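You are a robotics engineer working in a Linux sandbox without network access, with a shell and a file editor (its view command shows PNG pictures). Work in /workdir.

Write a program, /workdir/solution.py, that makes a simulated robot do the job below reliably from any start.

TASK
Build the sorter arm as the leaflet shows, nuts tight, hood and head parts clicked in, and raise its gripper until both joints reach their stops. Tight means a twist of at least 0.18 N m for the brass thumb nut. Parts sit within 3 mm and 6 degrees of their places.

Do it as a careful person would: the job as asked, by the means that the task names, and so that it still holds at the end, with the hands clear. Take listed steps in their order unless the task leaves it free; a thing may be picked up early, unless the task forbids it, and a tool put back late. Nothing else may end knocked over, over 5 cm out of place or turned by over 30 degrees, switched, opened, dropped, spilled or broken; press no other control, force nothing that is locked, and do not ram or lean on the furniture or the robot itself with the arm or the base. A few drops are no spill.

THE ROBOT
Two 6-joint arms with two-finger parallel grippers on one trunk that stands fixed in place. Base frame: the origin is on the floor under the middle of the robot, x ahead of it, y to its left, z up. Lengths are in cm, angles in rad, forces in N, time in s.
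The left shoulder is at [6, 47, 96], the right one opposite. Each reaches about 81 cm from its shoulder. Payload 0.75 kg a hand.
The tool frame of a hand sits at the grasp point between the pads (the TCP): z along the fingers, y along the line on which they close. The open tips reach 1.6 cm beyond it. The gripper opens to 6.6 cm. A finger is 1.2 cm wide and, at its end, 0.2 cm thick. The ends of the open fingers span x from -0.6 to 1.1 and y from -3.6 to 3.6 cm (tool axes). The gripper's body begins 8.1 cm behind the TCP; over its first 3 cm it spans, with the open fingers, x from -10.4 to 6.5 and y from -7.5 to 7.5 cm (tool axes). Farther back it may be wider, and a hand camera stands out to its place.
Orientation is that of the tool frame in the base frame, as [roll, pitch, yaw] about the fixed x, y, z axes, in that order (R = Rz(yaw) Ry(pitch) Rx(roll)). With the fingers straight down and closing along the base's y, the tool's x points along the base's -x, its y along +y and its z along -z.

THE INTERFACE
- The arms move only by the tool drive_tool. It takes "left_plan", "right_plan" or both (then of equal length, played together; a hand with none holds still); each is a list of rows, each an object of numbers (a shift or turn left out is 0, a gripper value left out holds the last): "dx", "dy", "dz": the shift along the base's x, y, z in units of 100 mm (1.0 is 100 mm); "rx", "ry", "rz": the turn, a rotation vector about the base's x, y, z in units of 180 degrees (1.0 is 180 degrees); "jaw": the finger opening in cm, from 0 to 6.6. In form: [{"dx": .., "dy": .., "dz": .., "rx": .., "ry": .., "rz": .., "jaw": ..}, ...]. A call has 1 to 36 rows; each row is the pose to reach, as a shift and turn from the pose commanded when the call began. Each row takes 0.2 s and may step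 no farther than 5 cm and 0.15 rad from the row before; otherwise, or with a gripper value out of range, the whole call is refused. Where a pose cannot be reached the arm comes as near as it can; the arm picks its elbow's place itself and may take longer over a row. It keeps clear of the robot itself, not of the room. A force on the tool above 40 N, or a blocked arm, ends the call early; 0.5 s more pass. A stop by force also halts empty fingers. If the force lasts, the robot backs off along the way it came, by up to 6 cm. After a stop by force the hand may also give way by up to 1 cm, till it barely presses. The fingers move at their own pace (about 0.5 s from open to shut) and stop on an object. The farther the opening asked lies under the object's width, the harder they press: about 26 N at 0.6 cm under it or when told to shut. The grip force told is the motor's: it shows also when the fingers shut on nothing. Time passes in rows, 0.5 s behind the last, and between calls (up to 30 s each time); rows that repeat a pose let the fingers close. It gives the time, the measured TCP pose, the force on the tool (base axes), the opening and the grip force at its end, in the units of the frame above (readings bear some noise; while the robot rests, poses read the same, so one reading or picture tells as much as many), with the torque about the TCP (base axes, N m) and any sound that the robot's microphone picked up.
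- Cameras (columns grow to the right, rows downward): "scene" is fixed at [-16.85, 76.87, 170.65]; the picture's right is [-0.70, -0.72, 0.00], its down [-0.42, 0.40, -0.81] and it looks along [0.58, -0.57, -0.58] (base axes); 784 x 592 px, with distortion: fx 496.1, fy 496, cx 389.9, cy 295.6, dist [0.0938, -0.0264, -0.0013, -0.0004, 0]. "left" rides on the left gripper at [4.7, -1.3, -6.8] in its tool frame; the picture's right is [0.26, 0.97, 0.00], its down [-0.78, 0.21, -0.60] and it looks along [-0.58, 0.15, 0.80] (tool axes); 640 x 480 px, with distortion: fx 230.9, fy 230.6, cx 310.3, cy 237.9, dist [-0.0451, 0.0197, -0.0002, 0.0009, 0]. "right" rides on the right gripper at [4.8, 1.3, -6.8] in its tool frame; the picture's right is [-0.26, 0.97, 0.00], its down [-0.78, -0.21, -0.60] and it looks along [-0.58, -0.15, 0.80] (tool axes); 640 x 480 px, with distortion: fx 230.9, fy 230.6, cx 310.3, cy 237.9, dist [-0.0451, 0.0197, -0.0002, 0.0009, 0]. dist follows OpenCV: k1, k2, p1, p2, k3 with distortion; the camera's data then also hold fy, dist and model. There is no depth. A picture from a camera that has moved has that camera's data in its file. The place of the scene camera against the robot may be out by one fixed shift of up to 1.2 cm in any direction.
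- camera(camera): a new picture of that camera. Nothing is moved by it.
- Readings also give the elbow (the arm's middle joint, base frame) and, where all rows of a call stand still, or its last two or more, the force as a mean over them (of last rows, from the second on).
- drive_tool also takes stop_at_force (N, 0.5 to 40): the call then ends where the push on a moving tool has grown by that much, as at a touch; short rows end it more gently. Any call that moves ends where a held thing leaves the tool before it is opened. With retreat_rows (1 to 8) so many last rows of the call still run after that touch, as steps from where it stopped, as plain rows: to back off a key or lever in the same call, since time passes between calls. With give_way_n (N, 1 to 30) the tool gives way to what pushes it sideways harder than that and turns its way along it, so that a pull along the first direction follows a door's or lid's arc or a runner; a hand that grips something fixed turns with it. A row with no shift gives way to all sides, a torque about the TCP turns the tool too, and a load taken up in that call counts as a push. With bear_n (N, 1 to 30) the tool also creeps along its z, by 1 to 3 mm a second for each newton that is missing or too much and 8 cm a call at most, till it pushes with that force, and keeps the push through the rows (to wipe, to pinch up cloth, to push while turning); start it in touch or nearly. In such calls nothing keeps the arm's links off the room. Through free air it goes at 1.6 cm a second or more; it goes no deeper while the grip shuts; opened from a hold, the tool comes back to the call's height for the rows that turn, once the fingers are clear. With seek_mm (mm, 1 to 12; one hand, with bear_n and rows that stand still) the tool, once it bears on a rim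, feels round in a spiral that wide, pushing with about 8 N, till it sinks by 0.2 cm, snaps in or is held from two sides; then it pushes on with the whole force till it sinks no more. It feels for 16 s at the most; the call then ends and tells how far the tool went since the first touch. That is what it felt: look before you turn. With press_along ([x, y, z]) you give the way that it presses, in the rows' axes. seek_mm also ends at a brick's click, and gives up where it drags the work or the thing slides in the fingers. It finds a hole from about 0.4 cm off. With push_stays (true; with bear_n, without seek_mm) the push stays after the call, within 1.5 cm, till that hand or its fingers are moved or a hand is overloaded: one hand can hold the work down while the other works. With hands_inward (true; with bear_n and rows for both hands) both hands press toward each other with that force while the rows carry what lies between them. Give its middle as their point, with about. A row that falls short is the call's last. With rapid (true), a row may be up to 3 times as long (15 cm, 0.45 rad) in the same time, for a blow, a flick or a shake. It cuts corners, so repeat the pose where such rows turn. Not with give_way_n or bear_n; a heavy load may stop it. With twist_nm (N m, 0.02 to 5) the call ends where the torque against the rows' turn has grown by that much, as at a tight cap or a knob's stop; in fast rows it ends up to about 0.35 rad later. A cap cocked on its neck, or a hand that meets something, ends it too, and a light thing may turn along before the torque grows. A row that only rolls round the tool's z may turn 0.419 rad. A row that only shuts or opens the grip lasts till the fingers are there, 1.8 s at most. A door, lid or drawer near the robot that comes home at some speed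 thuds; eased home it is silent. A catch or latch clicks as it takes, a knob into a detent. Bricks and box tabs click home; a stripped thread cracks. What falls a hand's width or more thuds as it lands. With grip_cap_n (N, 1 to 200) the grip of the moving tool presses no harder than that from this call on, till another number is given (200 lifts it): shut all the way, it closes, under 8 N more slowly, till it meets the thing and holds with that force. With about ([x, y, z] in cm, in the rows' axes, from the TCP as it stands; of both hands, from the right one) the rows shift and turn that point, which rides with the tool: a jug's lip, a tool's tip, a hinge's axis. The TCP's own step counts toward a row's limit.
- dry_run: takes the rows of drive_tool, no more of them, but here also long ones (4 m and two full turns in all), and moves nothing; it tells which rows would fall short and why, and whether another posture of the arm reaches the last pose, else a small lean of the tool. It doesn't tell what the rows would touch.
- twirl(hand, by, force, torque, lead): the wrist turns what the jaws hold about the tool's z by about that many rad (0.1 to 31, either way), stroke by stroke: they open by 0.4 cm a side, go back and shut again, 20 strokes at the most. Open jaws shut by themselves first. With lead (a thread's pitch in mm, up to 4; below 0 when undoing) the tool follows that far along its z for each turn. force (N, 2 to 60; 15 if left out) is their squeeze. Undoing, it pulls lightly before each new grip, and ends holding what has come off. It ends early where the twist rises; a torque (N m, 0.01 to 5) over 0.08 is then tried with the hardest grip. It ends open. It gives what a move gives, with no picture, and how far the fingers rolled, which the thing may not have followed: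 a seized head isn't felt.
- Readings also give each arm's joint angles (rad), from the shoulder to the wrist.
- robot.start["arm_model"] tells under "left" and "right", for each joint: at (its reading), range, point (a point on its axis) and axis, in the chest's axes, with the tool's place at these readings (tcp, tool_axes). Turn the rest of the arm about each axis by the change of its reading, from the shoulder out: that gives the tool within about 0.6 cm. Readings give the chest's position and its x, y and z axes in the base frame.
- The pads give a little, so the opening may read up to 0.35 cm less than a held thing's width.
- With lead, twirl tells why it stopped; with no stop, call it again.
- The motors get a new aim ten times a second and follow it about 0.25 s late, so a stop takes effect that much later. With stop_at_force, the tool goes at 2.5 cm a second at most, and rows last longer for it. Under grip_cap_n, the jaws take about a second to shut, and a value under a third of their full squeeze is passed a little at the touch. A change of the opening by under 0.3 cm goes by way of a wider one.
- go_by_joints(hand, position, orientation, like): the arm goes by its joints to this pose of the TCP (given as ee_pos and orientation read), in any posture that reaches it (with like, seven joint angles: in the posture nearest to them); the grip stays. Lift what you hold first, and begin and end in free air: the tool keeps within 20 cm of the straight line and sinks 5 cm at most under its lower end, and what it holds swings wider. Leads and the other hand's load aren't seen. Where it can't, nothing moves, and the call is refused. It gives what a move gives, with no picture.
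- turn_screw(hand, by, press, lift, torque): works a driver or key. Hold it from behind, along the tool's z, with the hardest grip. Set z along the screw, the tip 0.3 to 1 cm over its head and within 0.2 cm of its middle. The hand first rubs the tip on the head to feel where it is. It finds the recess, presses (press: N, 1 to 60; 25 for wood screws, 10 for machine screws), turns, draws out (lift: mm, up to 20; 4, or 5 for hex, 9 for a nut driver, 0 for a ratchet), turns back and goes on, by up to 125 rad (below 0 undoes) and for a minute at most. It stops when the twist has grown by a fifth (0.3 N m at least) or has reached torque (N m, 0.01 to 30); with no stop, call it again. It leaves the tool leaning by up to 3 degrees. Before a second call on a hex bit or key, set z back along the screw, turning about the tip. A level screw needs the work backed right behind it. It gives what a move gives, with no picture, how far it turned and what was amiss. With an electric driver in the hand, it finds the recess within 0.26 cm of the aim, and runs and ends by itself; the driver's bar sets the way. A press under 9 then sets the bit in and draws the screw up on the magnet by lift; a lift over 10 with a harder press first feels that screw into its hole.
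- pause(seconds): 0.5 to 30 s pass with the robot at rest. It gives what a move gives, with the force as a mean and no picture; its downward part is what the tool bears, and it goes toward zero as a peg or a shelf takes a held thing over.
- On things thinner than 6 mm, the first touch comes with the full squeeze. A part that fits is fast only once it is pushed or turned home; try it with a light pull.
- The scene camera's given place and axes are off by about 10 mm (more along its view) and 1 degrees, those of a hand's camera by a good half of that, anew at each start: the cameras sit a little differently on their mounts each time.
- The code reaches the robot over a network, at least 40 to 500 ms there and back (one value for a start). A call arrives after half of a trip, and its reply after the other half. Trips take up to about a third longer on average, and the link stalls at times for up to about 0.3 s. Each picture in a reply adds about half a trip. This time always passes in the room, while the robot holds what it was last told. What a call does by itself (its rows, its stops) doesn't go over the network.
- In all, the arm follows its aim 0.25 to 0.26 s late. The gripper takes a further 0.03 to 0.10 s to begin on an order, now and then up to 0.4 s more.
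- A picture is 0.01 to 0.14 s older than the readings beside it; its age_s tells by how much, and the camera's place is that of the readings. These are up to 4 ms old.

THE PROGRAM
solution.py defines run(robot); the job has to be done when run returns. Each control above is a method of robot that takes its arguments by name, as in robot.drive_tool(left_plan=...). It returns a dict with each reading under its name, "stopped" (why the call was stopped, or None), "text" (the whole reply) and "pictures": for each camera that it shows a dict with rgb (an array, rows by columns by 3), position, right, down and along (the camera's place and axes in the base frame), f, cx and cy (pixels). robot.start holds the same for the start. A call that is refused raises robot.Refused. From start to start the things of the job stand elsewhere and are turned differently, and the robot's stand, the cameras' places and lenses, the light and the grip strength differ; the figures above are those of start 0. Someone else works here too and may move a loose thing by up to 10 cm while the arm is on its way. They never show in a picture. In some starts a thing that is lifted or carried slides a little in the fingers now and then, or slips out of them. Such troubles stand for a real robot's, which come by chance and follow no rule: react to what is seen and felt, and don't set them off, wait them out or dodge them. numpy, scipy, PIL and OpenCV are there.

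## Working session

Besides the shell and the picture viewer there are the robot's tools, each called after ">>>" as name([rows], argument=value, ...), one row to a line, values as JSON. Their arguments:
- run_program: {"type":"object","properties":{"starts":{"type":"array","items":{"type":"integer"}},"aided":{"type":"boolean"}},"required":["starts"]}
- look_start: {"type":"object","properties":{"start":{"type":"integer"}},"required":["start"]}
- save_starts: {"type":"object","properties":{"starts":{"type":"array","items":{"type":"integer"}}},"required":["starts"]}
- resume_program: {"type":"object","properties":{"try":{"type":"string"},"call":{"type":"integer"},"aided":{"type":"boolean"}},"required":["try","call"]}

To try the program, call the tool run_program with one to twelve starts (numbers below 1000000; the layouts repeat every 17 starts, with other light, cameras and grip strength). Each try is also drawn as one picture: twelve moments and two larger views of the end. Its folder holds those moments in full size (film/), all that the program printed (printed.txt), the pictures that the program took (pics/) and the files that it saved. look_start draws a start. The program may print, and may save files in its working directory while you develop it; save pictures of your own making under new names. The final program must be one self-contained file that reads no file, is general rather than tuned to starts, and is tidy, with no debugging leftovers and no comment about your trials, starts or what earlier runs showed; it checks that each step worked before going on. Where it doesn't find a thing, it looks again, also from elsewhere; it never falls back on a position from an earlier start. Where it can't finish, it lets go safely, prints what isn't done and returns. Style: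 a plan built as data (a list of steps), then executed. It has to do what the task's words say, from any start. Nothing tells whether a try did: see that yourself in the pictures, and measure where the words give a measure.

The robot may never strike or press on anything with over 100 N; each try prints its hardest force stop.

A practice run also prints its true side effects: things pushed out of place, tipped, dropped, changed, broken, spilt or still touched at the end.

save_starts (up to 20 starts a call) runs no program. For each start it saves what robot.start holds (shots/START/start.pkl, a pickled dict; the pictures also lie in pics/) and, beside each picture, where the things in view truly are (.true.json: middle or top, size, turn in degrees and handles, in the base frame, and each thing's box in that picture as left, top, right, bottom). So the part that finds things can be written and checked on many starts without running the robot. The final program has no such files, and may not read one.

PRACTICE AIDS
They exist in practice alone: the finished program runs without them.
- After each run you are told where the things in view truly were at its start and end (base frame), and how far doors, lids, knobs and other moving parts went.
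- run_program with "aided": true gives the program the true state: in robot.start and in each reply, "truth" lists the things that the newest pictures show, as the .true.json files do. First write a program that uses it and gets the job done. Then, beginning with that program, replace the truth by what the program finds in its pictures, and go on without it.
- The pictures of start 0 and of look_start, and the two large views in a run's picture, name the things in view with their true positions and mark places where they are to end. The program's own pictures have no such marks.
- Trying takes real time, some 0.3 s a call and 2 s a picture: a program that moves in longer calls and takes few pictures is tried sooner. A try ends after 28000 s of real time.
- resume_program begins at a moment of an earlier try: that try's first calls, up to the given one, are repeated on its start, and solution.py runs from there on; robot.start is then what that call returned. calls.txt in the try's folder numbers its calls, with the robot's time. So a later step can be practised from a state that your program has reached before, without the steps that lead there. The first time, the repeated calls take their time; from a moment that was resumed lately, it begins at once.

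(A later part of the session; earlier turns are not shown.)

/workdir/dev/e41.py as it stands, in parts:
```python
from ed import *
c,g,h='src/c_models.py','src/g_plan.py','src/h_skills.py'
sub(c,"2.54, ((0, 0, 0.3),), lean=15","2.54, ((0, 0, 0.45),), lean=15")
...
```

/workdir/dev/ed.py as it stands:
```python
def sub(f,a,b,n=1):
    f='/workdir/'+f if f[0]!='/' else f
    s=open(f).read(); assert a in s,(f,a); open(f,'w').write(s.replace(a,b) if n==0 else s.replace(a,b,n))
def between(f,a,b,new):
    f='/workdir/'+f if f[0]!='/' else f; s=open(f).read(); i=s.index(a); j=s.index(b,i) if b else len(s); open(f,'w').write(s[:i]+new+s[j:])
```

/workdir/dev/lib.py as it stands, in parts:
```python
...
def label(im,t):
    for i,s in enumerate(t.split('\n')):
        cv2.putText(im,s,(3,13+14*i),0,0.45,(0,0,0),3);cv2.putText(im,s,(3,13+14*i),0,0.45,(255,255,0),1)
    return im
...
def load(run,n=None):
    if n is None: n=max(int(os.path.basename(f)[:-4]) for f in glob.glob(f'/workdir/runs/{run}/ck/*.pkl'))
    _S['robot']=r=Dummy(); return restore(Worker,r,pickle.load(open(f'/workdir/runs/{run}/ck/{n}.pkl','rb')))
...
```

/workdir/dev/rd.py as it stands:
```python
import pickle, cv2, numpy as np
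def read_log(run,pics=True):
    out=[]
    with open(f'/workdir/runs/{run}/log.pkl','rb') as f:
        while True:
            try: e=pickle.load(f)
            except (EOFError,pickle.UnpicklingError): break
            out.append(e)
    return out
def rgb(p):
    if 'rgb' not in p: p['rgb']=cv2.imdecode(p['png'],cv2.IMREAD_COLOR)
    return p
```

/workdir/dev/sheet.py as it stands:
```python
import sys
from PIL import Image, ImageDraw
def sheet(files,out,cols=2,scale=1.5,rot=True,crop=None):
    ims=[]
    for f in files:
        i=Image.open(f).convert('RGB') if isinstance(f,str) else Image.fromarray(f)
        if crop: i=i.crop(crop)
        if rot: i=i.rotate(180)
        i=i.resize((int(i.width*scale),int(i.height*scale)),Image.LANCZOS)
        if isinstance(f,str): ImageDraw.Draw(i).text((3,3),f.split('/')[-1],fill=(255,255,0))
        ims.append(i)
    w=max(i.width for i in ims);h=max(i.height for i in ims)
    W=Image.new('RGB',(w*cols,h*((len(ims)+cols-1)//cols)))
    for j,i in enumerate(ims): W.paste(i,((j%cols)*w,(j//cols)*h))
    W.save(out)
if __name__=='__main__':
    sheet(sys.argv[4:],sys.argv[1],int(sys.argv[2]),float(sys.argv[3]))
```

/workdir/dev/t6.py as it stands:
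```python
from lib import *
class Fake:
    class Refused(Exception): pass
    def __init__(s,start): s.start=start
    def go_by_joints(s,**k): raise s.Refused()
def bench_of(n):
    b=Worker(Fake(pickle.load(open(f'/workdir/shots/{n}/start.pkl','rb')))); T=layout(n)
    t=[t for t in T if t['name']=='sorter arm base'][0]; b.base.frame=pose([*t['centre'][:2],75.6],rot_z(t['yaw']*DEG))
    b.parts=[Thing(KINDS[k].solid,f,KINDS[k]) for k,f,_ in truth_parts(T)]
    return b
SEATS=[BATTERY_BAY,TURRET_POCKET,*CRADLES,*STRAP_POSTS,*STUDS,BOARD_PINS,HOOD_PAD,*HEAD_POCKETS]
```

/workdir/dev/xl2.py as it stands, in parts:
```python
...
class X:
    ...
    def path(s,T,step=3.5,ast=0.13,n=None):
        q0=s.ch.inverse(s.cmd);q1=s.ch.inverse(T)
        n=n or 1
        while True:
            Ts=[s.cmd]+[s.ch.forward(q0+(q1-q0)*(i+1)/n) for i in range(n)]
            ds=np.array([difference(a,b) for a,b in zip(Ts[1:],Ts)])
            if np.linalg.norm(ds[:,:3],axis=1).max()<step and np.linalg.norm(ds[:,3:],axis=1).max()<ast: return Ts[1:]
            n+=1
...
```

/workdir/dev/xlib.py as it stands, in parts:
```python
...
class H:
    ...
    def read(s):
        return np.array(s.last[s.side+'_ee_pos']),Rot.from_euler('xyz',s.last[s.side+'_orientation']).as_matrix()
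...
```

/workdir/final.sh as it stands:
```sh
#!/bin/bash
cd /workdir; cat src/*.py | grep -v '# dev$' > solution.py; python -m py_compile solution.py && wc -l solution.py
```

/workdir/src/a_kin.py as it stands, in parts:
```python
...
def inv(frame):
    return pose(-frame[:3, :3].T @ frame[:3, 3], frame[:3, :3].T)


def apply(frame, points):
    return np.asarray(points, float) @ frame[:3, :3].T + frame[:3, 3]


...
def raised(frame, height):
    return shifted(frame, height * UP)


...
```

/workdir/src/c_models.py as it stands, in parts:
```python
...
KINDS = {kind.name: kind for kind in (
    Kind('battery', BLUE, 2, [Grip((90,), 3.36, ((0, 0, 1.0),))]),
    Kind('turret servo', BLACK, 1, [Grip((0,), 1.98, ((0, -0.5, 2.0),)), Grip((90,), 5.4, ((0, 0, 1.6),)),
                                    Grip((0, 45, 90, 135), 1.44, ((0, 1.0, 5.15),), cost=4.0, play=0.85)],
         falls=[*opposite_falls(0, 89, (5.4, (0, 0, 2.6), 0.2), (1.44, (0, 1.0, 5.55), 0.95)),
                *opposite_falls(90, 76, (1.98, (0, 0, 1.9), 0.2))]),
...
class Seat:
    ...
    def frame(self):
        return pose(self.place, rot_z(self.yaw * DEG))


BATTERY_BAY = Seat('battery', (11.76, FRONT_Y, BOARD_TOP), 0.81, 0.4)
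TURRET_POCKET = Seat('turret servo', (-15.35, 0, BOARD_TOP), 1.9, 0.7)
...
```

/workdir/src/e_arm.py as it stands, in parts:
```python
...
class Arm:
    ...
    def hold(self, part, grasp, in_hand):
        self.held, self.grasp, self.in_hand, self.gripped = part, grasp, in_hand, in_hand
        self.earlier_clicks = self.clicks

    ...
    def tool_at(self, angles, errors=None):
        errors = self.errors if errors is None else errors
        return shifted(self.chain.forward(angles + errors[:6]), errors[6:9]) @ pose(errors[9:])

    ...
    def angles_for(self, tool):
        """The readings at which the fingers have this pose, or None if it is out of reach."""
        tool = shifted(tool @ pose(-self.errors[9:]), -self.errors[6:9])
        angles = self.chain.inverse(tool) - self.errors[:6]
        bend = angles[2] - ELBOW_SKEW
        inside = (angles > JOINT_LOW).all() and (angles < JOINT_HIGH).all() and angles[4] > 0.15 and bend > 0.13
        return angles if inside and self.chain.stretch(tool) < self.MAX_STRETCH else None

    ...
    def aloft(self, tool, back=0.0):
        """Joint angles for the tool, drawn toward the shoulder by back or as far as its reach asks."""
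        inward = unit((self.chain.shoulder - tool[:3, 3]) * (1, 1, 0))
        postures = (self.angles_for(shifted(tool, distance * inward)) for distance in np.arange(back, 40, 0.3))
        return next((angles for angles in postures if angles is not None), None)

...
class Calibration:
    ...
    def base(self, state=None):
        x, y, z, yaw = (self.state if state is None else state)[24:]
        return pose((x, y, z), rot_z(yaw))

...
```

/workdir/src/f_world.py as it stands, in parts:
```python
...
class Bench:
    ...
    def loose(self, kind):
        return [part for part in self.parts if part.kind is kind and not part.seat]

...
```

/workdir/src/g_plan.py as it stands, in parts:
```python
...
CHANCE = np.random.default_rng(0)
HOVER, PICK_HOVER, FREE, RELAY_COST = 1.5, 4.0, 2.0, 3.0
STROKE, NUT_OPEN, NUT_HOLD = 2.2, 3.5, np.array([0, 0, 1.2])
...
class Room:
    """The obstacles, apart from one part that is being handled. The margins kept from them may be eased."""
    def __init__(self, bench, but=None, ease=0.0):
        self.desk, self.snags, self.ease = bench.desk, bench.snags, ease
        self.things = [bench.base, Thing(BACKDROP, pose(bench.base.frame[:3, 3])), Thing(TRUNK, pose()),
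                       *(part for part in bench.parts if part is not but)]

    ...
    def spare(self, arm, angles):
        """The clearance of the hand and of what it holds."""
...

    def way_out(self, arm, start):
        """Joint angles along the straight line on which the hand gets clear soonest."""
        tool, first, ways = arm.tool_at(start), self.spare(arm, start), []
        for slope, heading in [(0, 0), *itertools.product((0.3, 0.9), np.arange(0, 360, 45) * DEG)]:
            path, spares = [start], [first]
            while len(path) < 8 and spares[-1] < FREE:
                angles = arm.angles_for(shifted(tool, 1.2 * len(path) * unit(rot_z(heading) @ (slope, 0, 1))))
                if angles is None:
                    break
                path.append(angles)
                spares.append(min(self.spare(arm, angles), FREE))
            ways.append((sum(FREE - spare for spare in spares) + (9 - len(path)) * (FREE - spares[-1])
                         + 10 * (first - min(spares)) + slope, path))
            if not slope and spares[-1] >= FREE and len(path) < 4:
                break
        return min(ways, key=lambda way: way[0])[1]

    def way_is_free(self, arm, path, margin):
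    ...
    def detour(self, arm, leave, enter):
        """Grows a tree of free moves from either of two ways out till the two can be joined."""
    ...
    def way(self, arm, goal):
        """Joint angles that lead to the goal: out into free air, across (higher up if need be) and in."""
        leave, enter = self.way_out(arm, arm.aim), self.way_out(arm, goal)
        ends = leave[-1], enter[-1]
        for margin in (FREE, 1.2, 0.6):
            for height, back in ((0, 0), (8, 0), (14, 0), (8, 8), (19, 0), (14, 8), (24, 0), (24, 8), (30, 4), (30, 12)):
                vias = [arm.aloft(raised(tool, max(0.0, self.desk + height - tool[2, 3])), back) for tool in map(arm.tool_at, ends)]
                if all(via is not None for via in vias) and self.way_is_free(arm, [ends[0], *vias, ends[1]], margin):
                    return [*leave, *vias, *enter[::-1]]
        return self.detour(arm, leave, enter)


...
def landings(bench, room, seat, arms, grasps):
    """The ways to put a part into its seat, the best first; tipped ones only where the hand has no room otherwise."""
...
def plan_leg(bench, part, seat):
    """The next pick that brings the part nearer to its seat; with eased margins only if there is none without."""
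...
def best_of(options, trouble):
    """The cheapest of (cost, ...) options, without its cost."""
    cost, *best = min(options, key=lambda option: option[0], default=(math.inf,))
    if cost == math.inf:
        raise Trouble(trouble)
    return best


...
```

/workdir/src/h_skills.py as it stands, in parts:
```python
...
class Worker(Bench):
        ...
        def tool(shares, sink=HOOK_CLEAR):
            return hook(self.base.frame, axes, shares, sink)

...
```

```bash
cd /workdir && cat > dev/t13.py <<'E'
from t6 import *
ORDER=[TURRET_POCKET,BATTERY_BAY]+SEATS[2:]
def carry(b,arm,part,grasp,start,goal):
    arm.hold(part,grasp,inv(grasp.tool)); arm.gap=grasp.width
    arm.aim=arm.angles=arm.aloft(raised(start,PICK_HOVER))
    try: path=Room(b,part).way(arm,arm.angles_for(goal))
    except Trouble as e: arm.held=None; return ' NOWAY'
    P=np.array([apply(arm.tool_at(q)@arm.in_hand,part.kind.core) for a,c in zip([arm.aim]+path,path) for q in np.linspace(a,c,8)])
    arm.held=None
    lo=P[:,0].min(); ends=min(P[0,0],P[-1,0])
    return f'(x{lo:.0f}/{ends:.0f} z{P[:,2].max():.0f})' if lo<ends-3 or P[:,2].max()>98 else ''
for n in map(int,sys.argv[1:]):
    b=bench_of(n); t0=time.time(); print(n,f'base {b.base.frame[0,3]:.0f} minx {min(p.frame[0,3] for p in b.parts):.0f}',end=' ')
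    for seat in ORDER:
        k=KINDS[seat.kind]; P=b.loose(k); s=seat.kind[:2]+seat.kind[-2:]
        if not P: continue
        try:
            for i in range(3):
                l,p=best_of([(l.cost,l,p) for l,p in [(plan_leg(b,p,seat),p) for p in P]],'none'); P=[p]
                if l.rest is None:
                    L=landings(b,Room(b,p),seat,[l.arm],[l.grasp])[0]
                    s+=carry(b,l.arm,p,l.grasp,l.frame@l.grasp.tool,raised(b.base.frame@seat.frame@L.cant@l.grasp.tool,seat.entry+HOVER)); break
                s+=carry(b,l.arm,p,l.grasp,l.frame@l.grasp.tool,raised(l.rest@l.grasp.tool,2))+'>'
                p.frame=l.rest
        except Trouble as e: s+=' FAIL '+str(e)
        if '(' in s or 'NO' in s: print(s,end=' | ')
        p.frame=b.base.frame@seat.frame; p.seat=seat
    print(f'{time.time()-t0:.0f}s',flush=True)
E
cd dev; (timeout 560 python t13.py 15 0 1 2 3 4 5 6 7 > /tmp/a.txt 2>&1 &) ; timeout 560 python t13.py 8 9 10 11 12 13 14 16 > /tmp/b.txt 2>&1; sleep 20; cat /tmp/a.txt /tmp/b.txt
```

```text
15 base 35 minx 29 bary(x15/29 z103)>(x23/29 z96) | lavo(x26/28 z100) | lavo(x23/28 z91)> | stap(x24/28 z99) | thut(x26/27 z102) | thut(x24/28 z99)>(x24/28 z92) | serd(x24/28 z91)>(x27/28 z103) | hood(x21/30 z110)>(x25/30 z103) | wrvo>(x24/28 z91) | wrra>(x24/28 z98) | claw(x24/28 z99)>(x24/28 z99) | 91s
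0 base 52 minx 43 tuvo>(x40/45 z96) | bary(x39/46 z83) | lavo(x38/46 z90) | stap(x40/47 z90) | hood(x40/45 z97) | 16s
1 base 52 minx 39 tuvo>(x41/46 z96) | lavo(x38/46 z90) | stap(x40/47 z90) | serd(x41/46 z97) | hood(x40/45 z97) | wrvo(x32/39 z91) | 15s
2 base 43 minx 33 tuvo(x36/38 z102)> | lavo(x31/39 z90) | stap(x34/38 z90) | serd(x33/37 z97) | hood(x32/37 z87) | 17s
3 base 46 minx 32 tuvo>(x36/41 z96) | lavo(x32/40 z90) | stap(x36/42 z90) | serd(x36/40 z87) | hood(x36/40 z87) | wrvo(x30/34 z83)>(x35/40 z91) | 19s
4 base 42 minx 33 tuvo>(x32/36 z96) | bary(x30/36 z82) | lavo(x27/35 z90) | stap(x31/37 z90) | serd(x31/36 z82)>(x31/36 z83) | hood(x31/35 z97) | claw(x37/42 z91) | 19s
8 base 46 minx 35 tuvo>(x36/41 z96) | lavo(x33/41 z90) | stap(x35/42 z90) | serd(x36/41 z97) | hood(x36/40 z97) | wrvo(x33/41 z91) | 16s
9 base 42 minx 28 tuvo>(x34/36 z102) | lavo(x29/37 z90) | stap(x44/44 z99) | stap(x32/37 z90) | thut(x28/28 z98) | serd(x31/36 z87) | hood(x31/35 z97) | 27s
10 base 46 minx 33 tuvo>(x36/40 z96) | lavo(x31/39 z90) | stap(x47/47 z99) | stap(x36/42 z90) | serd(x36/41 z97) | hood(x35/40 z97) | 16s
11 base 52 minx 44 tuvo(x40/46 z86)>(x40/46 z93) | lavo(x38/46 z90) | stap(x41/47 z91) | serd(x40/46 z82)> | hood(x40/45 z97) | wrvo(x46/52 z91) | 16s
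12 base 42 minx 29 tuvo(x33/37 z96)>(x33/37 z91) | lavo(x30/36 z90) | stap(x32/37 z90) | serd(x23/30 z97)>(x30/36 z87) | hood(x30/35 z97) | 22s
13 base 42 minx 29 tuvo>(x31/35 z96) | lavo(x27/35 z90) | stap(x31/37 z90) | serd(x31/36 z82)> | hood(x31/35 z97) | 23s
14 base 42 minx 29 tuvo>(x31/36 z96) | lavo(x28/37 z90) | stap(x31/37 z90) | serd(x29/34 z87) | hood(x31/35 z97) | 20s
16 base 36 minx 24 tuvo>(x27/30 z96) | lavo(x29/32 z92) | stap(x39/39 z99) | stap(x27/32 z90) | serd(x29/31 z103) | hood(x27/30 z97) | 25s
```

```bash
cd /workdir/dev && cat > /tmp/edge.py <<'E'
from lib import *
ims=[]
for n in (0,4,15,16):
    st=pickle.load(open(f'/workdir/shots/{n}/start.pkl','rb')); p=st['pictures']['scene']; im=np.ascontiguousarray(p['rgb']).copy()
    R=np.array([p['right'],p['down'],p['along']],float); K=np.array([[p['f'],0,p['cx']],[0,p.get('fy',p['f']),p['cy']],[0,0,1]])
    for x in (18,22,26,30,34,38):
        P=np.array([(x,y,75) for y in np.arange(-70,71,5.)]); C=(P-p['position'])@R.T
        px=cv2.projectPoints(C,np.zeros(3),np.zeros(3),K,np.array(p.get('dist',[0]*5),float))[0][:,0]
        for q in px: cv2.circle(im,(int(q[0]),int(q[1])),1,(255,0,0) if x%8==2 else (0,255,0),-1)
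    ims.append(label(im,str(n)))
cv2.imwrite('/workdir/v/a.png',np.vstack([np.hstack(ims[:2]),np.hstack(ims[2:])])[...,::-1])
E
PYTHONPATH=. python /tmp/edge.py
```

```text
Traceback (most recent call last):
  File "/tmp/edge.py", line 1, in <module>
    from lib import *
  File "/workdir/dev/lib.py", line 8, in <module>
    _load(*[n for n in os.environ.get('MODS','abcdefghi') if glob.glob(f'/workdir/src/{n}_*.py')])
    ~~~~~^^^^^^^^^^^^^^^^^^^^^^^^^^^^^^^^^^^^^^^^^^^^^^^^^^^^^^^^^^^^^^^^^^^^^^^^^^^^^^^^^^^^^^^^^
  File "/workdir/dev/lib.py", line 6, in _load
    exec(compile(open(f).read(),f,'exec'),globals())
    ~~~~^^^^^^^^^^^^^^^^^^^^^^^^^^^^^^^^^^^^^^^^^^^^
  File "/workdir/src/a_kin.py", line 12, in <module>
    import cv2
ModuleNotFoundError: No module named 'cv2'
```

View /workdir/v/a.png

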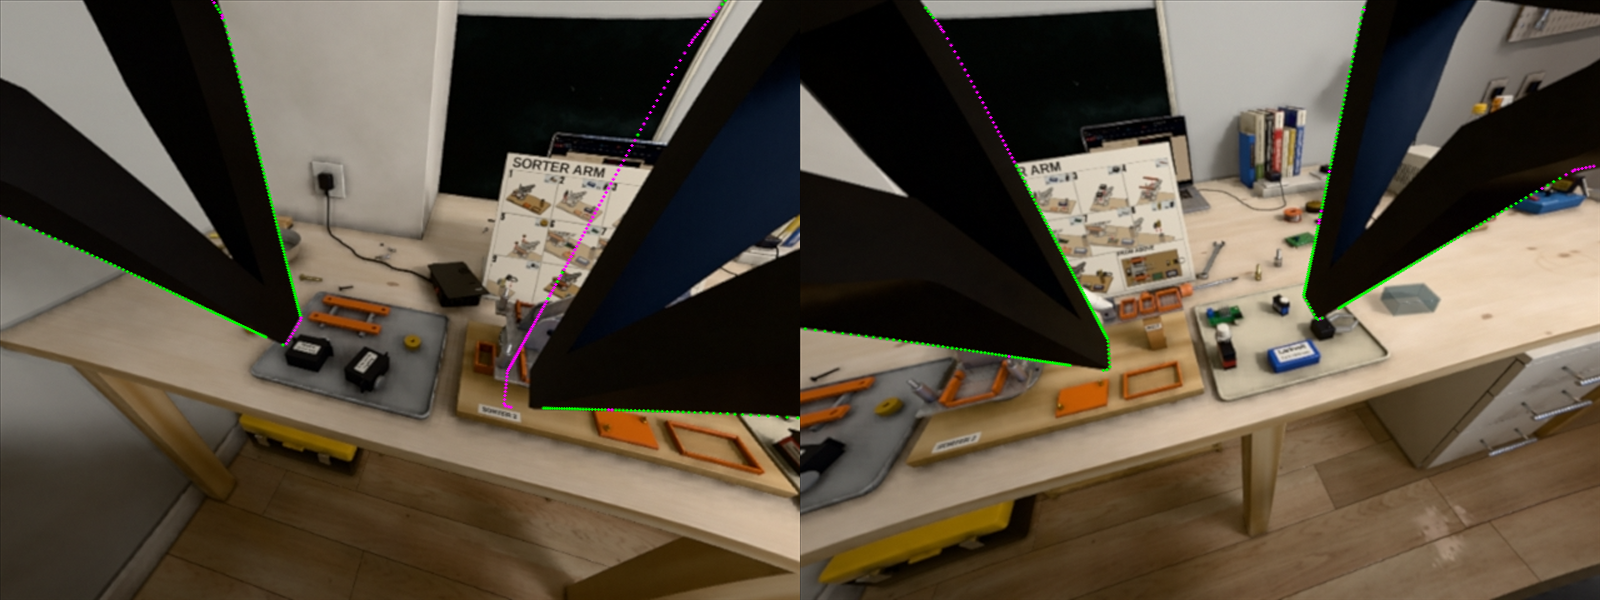

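```bash
cd /workdir/dev && cp /tmp/edge.py edge.py && sed -i 's/for x in (18,22,26,30,34,38):/bx=[t for t in layout(n) if t["name"]=="sorter arm base"][0]["centre"][0]\n    for k,x in enumerate((bx-9,bx-13,bx-17,bx-21)):/; s/if x%8==2 else/if k%2 else/; s/for n in (0,4,15,16)/for n in (0,9,15,16)/' edge.py && python edge.py
```

```text
(no output)
```

View /workdir/v/a.png

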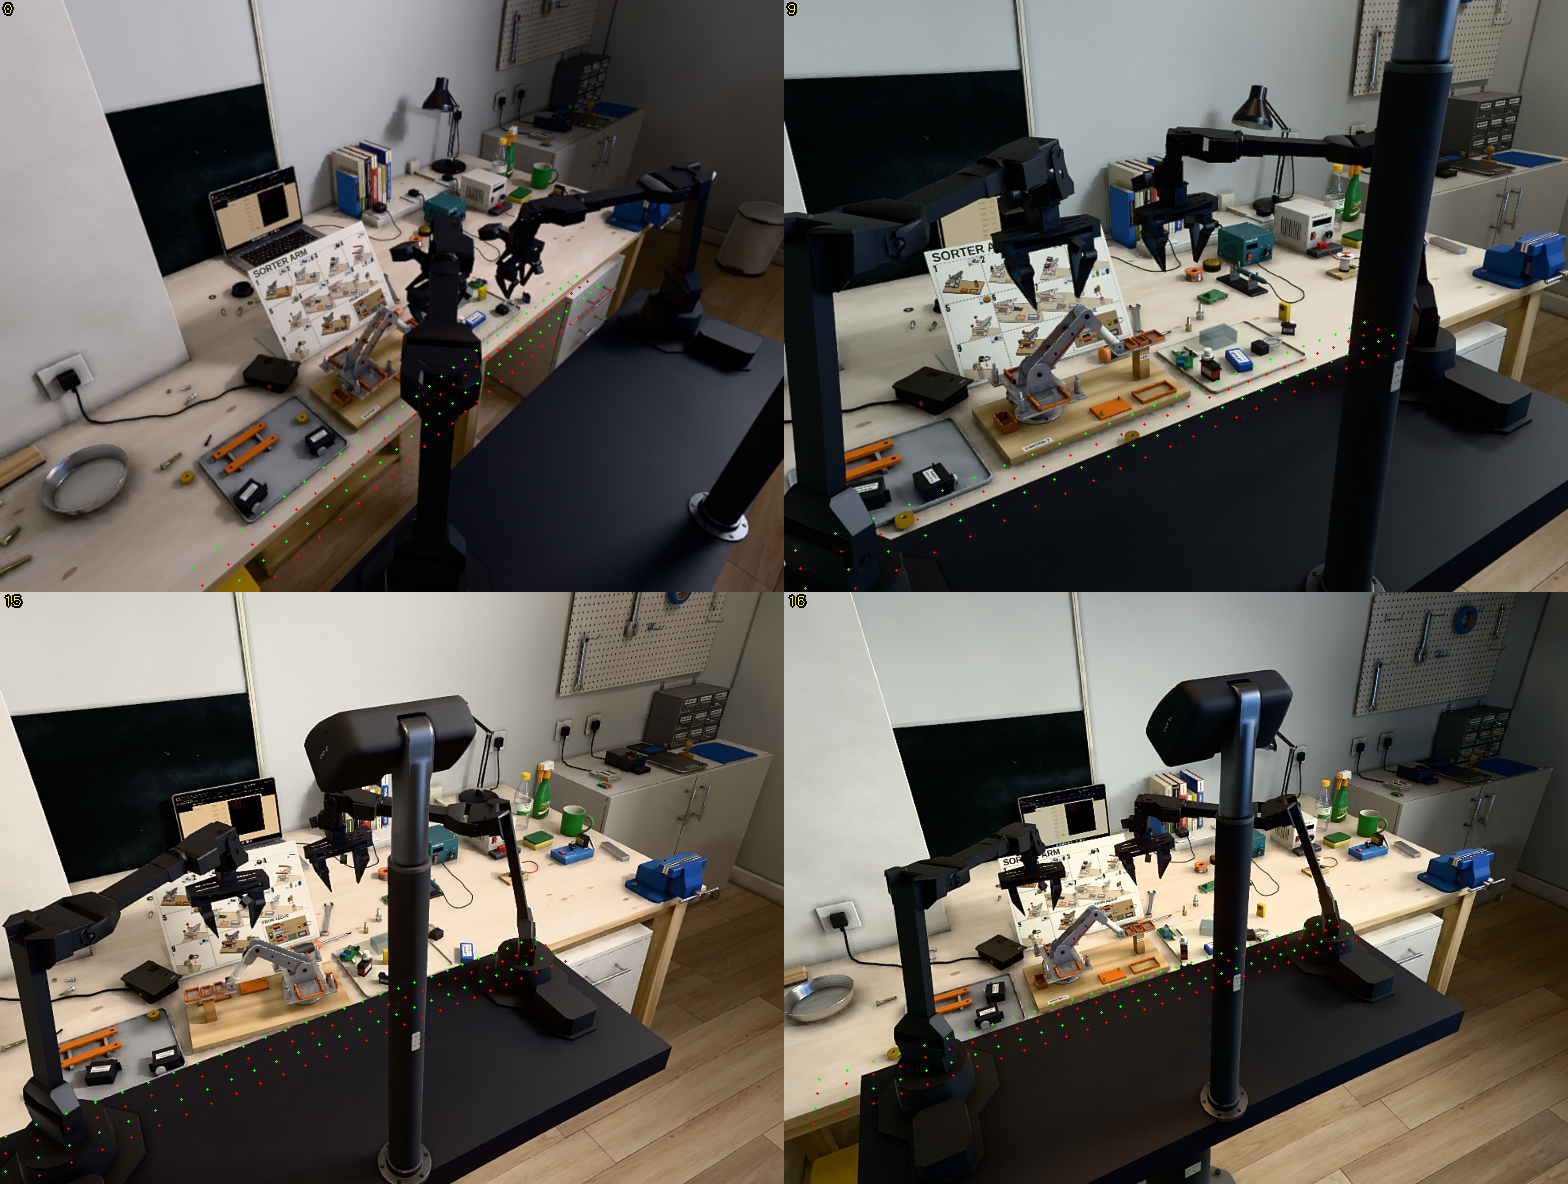

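```bash
cd /workdir/dev && cat slips.py | head -40; ls ../runs | tr '\n' ' '; grep -l slipped ../runs/*/printed.txt | wc -l; grep -h -c slipped ../runs/03[0-5]*/printed.txt | tr '\n' ' '; grep slipped ../runs/0[23]*/printed.txt | cut -c1-140
```

```text
from lib import *
import glob,re,pickle,sys
def load(run):
    out=[]
    with open(f'/workdir/runs/{run}/log.pkl','rb') as f:
        while True:
            try: out.append(pickle.load(f))
            except Exception: break
    return out
N={'large servo':'large servo','strap':'servo strap','turret servo':'turret servo','servo board':'servo board','battery':'battery pack','thumb nut':'brass thumb nut','hood':'board hood','wrist servo':'wrist servo','wrist camera':'wrist camera','claw':'claw gripper'}
for p in sorted(glob.glob('/workdir/runs/0[1-9]*/notes.txt')):
    run=p.split('/')[-2]
    if len(sys.argv)>1 and run<sys.argv[1]: continue
    L=open(p).read().split('\n')
    for i,l in enumerate(L):
        m=re.match(r'(\d+) TROUBLE .* the (.*) slipped',l)
        if m:
            n=int(m[1]); log=load(run); print(run,n,m[2],'GAVE UP' if any('GAVE UP' in x for x in L) else '', [x for x in L if 'GAVE UP' in x])
            last=None
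            for c in log:
                if n-8<c['n']<n+14:
                    for t in c['r'].get('truth') or []:
                        if t['name']==N[m[2]]:
                            s=(t['centre'],t.get('tilt'),t['yaw'])
                            if s!=last and (N[m[2]] not in('brass thumb nut','large servo','servo strap') or True): print('    ',c['n'],s)
                            last=s
002_start1 003_start0 004_start16 005_start16 006_start16 007_start16 007_start4 008_start16 008_start4 009_start17 009_start18 009_start19 009_start20 009_start21 009_start22 009_start23 009_start24 009_start25 010_start16 010_start20 010_start21 011_start16 011_start21 011_start24 012_start16 012_start21 012_start24 013_start16 013_start21 013_start24 014_start16 015_start1 015_start16 015_start5 016_start16 017_start1 017_start11 017_start16 019_start1 019_start11 019_start15 019_start16 020_start11 021_start15 022_start100 022_start101 022_start102 022_start103 022_start104 022_start105 022_start106 022_start107 023_start119 023_start121 023_start124 023_start125 023_start134 023_start135 024_start108 024_start109 024_start110 024_start111 024_start112 024_start113 024_start114 024_start115 024_start116 024_start136 024_start141 024_start151 025_start116 026_start110 027_start100 027_start114 027_start116 027_start151 028_start15 029_start113 030_start110 031_start205 031_start206 031_start207 031_start209 031_start212 031_start215 031_start216 031_start217 031_start218 031_start219 032_start0 032_start1 032_start11 032_start20 032_start23 032_start4 033_start219 033_start306 033_start310 033_start311 033_start312 033_start313 033_start315 033_start316 033_start319 033_start321 033_start322 033_start338 034_start400 034_start401 034_start402 034_start403 034_start404 034_start405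 034_start406 034_start407 034_start408 034_start409 034_start410 034_start411 035_start402 035_start406 035_start410 035_start419 16
0 0 1 0 0 0 0 0 1 1 1 0 0 1 0 0 0 1 0 0 0 1 0 0 0 0 0 0 0 0 0 0 0 0 0 1 0 0 0 0 0 0 1 0 0 ../runs/022_start100/printed.txt:turret servo in its pocket: the turret servo slipped out of the fingers
../runs/022_start107/printed.txt:wrist servo in its place: the wrist servo slipped out of the fingers
../runs/024_start108/printed.txt:thumb nut 2 on its stud: the thumb nut slipped out of the fingers
../runs/024_start114/printed.txt:turret servo in its pocket: the turret servo slipped out of the fingers
../runs/024_start116/printed.txt:turret servo in its pocket: the turret servo slipped out of the fingers
../runs/024_start151/printed.txt:battery in its bay: the battery slipped out of the fingers
../runs/031_start206/printed.txt:large servo 2 in its cradle: the large servo slipped out of the fingers
../runs/031_start217/printed.txt:battery in its bay: the battery slipped out of the fingers
../runs/031_start218/printed.txt:hood in its place: the hood slipped out of the fingers
../runs/031_start219/printed.txt:thumb nut 2 on its stud: the thumb nut slipped out of the fingers
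../runs/032_start11/printed.txt:drop: the battery slipped out of the fingers
../runs/033_start219/printed.txt:large servo 1 in its cradle: the large servo slipped out of the fingers
../runs/033_start312/printed.txt:thumb nut 2 on its stud: the thumb nut slipped out of the fingers
../runs/034_start406/printed.txt:battery in its bay: the battery slipped out of the fingers
../runs/035_start406/printed.txt:large servo 1 in its cradle: the large servo slipped out of the fingers
```

```bash
cd /workdir && rm -rf src_bak10 && cp -r src src_bak10 && python - <<'E'
import sys; sys.path.insert(0,'dev')
from ed import *
f='src/g_plan.py'
sub(f,"""        self.desk, self.snags, self.ease = bench.desk, bench.snags, ease
""","""        self.desk, self.brink, self.snags, self.ease = bench.desk, bench.base.frame[0, 3] - BRINK, bench.snags, ease
""")
sub(f,"HOVER, PICK_HOVER, FREE, RELAY_COST = 1.5, 4.0, 2.0, 3.0","HOVER, PICK_HOVER, FREE, BRINK, RELAY_COST = 1.5, 4.0, 2.0, 9.0, 3.0")
sub(f,"""    def way_out(self, arm, start):
""","""    def overhang(self, arm, angles):
        \"\"\"How far a held part is in front of the base, where the desk soon ends.\"\"\"
        return max(0.0, self.brink - apply(arm.tool_at(angles) @ arm.in_hand, arm.held.kind.core)[0]) if arm.held else 0.0

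    def way_out(self, arm, start):
""")
sub(f,"""                         + 10 * (first - min(spares)) + slope, path))""","""                         + 10 * (first - min(spares)) + slope + 0.5 * self.overhang(arm, path[-1]) ** 2, path))""")
between(f,"""        ends = leave[-1], enter[-1]
""","""        return self.detour(arm, leave, enter)""","""        ends, routes = (leave[-1], enter[-1]), []
        for height, back in ((0, 0), (8, 0), (14, 0), (8, 8), (19, 0), (14, 8), (24, 0), (24, 8), (30, 4), (30, 12)):
            vias = [arm.aloft(raised(tool, max(0.0, self.desk + height - tool[2, 3])), back) for tool in map(arm.tool_at, ends)]
            if all(via is not None for via in vias):
                risky = any(self.overhang(arm, via) > max(3, self.overhang(arm, end) + 1) for via, end in zip(vias, ends))
                routes += [(risky, margin, vias) for margin in (FREE, 1.2, 0.6)]
        for _, margin, vias in sorted(routes, key=lambda route: (route[0], -route[1])):
            if self.way_is_free(arm, [ends[0], *vias, ends[1]], margin):
                return [*leave, *vias, *enter[::-1]]
""")
E
cat dev/ed.py; sed -n '/def way(self/,/^def canted/p' src/g_plan.py
```

```text
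def sub(f,a,b,n=1):
    f='/workdir/'+f if f[0]!='/' else f
    s=open(f).read(); assert a in s,(f,a); open(f,'w').write(s.replace(a,b) if n==0 else s.replace(a,b,n))
def between(f,a,b,new):
    f='/workdir/'+f if f[0]!='/' else f; s=open(f).read(); i=s.index(a); j=s.index(b,i) if b else len(s); open(f,'w').write(s[:i]+new+s[j:])
    def way(self, arm, goal):
        """Joint angles that lead to the goal: out into free air, across (higher up if need be) and in."""
        leave, enter = self.way_out(arm, arm.aim), self.way_out(arm, goal)
        ends, routes = (leave[-1], enter[-1]), []
        for height, back in ((0, 0), (8, 0), (14, 0), (8, 8), (19, 0), (14, 8), (24, 0), (24, 8), (30, 4), (30, 12)):
            vias = [arm.aloft(raised(tool, max(0.0, self.desk + height - tool[2, 3])), back) for tool in map(arm.tool_at, ends)]
            if all(via is not None for via in vias):
                risky = any(self.overhang(arm, via) > max(3, self.overhang(arm, end) + 1) for via, end in zip(vias, ends))
                routes += [(risky, margin, vias) for margin in (FREE, 1.2, 0.6)]
        for _, margin, vias in sorted(routes, key=lambda route: (route[0], -route[1])):
            if self.way_is_free(arm, [ends[0], *vias, ends[1]], margin):
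                return [*leave, *vias, *enter[::-1]]
        return self.detour(arm, leave, enter)


def canted(kind, grasp, angle):
```

```bash
cd /workdir/dev && python - <<'E'
s=open('t13.py').read()
s=s.replace("""    return f'(x{lo:.0f}/{ends:.0f} z{P[:,2].max():.0f})' if lo<ends-3 or P[:,2].max()>98 else ''""",
"""    bx=b.base.frame[0,3]
    return f'(x{lo-bx:.0f}/{ends-bx:.0f} z{P[:,2].max():.0f} s{min(sp):.1f})' if lo<min(ends-1,bx-10.5) or P[:,2].max()>98 else ''""")
s=s.replace("    arm.held=None\n    lo","    R=Room(b,part); sp=[R.spare(arm,q) for a,c in zip(path[-9:],path[-8:]) for q in (a,)]\n    arm.held=None\n    lo")
s=s.replace(" s{min(sp):.1f}","")
open('t13.py','w').write(s)
E
(timeout 560 python t13.py 15 0 1 2 3 4 5 > /tmp/a.txt 2>&1 &) ; timeout 560 python t13.py 6 7 8 9 10 11 12 13 14 16 > /tmp/b.txt 2>&1; sleep 5; cat /tmp/a.txt /tmp/b.txt
```

```text
15 base 35 minx 29 bary(x-20/-7 z103)>(x-10/-6 z102) | lavo(x-10/-7 z100) | lavo(x-11/-8 z106)> | stap(x-11/-8 z99) | thut(x-9/-8 z102) | thut(x-11/-8 z99)>(x-11/-8 z92) | serd(x-11/-8 z91)>(x-8/-8 z103) | hood(x-14/-6 z110)>(x-10/-6 z103) | wrvo>(x-11/-8 z91) | wrra>(x-11/-8 z98) | claw(x-12/-8 z99)>(x-11/-8 z99) | 83s
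0 base 52 minx 43 tuvo>(x-11/-6 z96) | stap(x-11/-5 z90) | hood(x-11/-6 z97) | 15s
1 base 52 minx 39 tuvo>(x-11/-6 z96) | stap(x-11/-5 z90) | serd(x-11/-6 z97) | hood(x-11/-6 z97) | 14s
2 base 43 minx 33 tuvo(x-7/-5 z102)> | serd(x-11/-6 z97) | hood(x-11/-6 z87) | 15s
3 base 46 minx 32 stap(x-11/-5 z90) | hood(x-11/-6 z87) | wrvo>(x-11/-6 z91) | 18s
4 base 42 minx 33 bary(x-11/-6 z82) | serd(x-11/-6 z82)>(x-11/-6 z83) | 18s
5 base 52 minx 39 tuvo(x-10/-6 z102)>(x-11/-6 z93) | stap(x-2/2 z104) | stap(x-11/-5 z91) | 19s
6 base 42 minx 32 stap(x-11/-5 z90) | 19s
7 base 42 minx 34 hood(x-11/-6 z97) | 16s
8 base 46 minx 35 tuvo>(x-11/-6 z96) | stap(x-11/-5 z90) | hood(x-11/-6 z97) | 15s
9 base 42 minx 28 tuvo>(x-8/-6 z102) | stap(x3/3 z99) | thut(x-14/-14 z98) | hood(x-11/-6 z97) | 21s
10 base 46 minx 33 stap(x1/1 z99) | stap(x-11/-5 z90) | hood(x-11/-6 z97) | 15s
11 base 52 minx 44 tuvo(x-11/-6 z86)>(x-11/-6 z93) | stap(x-11/-5 z91) | serd(x-12/-6 z82)> | hood(x-12/-6 z97) | 15s
12 base 42 minx 29 lavo(x-12/-5 z90) | serd>(x-12/-6 z87) | hood(x-11/-6 z97) | 21s
13 base 42 minx 29 stap(x-11/-5 z90) | 21s
14 base 42 minx 29 stap(x-11/-5 z90) | 19s
16 base 36 minx 24 stap(x3/3 z99) | serd(x-8/-6 z103) | 26s
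```

```bash
cd /workdir && ./final.sh && python dev/unused.py; grep -n "note(\|mark(\|keep(\|say(" solution.py | head; df -h /workdir | tail -1; free -m
```

```text
2461 solution.py
unused def run 2454
longest lines [136, 137, 137, 137, 137, 138, 140, 140] over 140: 0
/dev/vda        252G  5.3G   76G   7% /
               total        used        free      shared  buff/cache   available
Mem:            3984         379        3472          13         375        3605
Swap:              0           0           0
```

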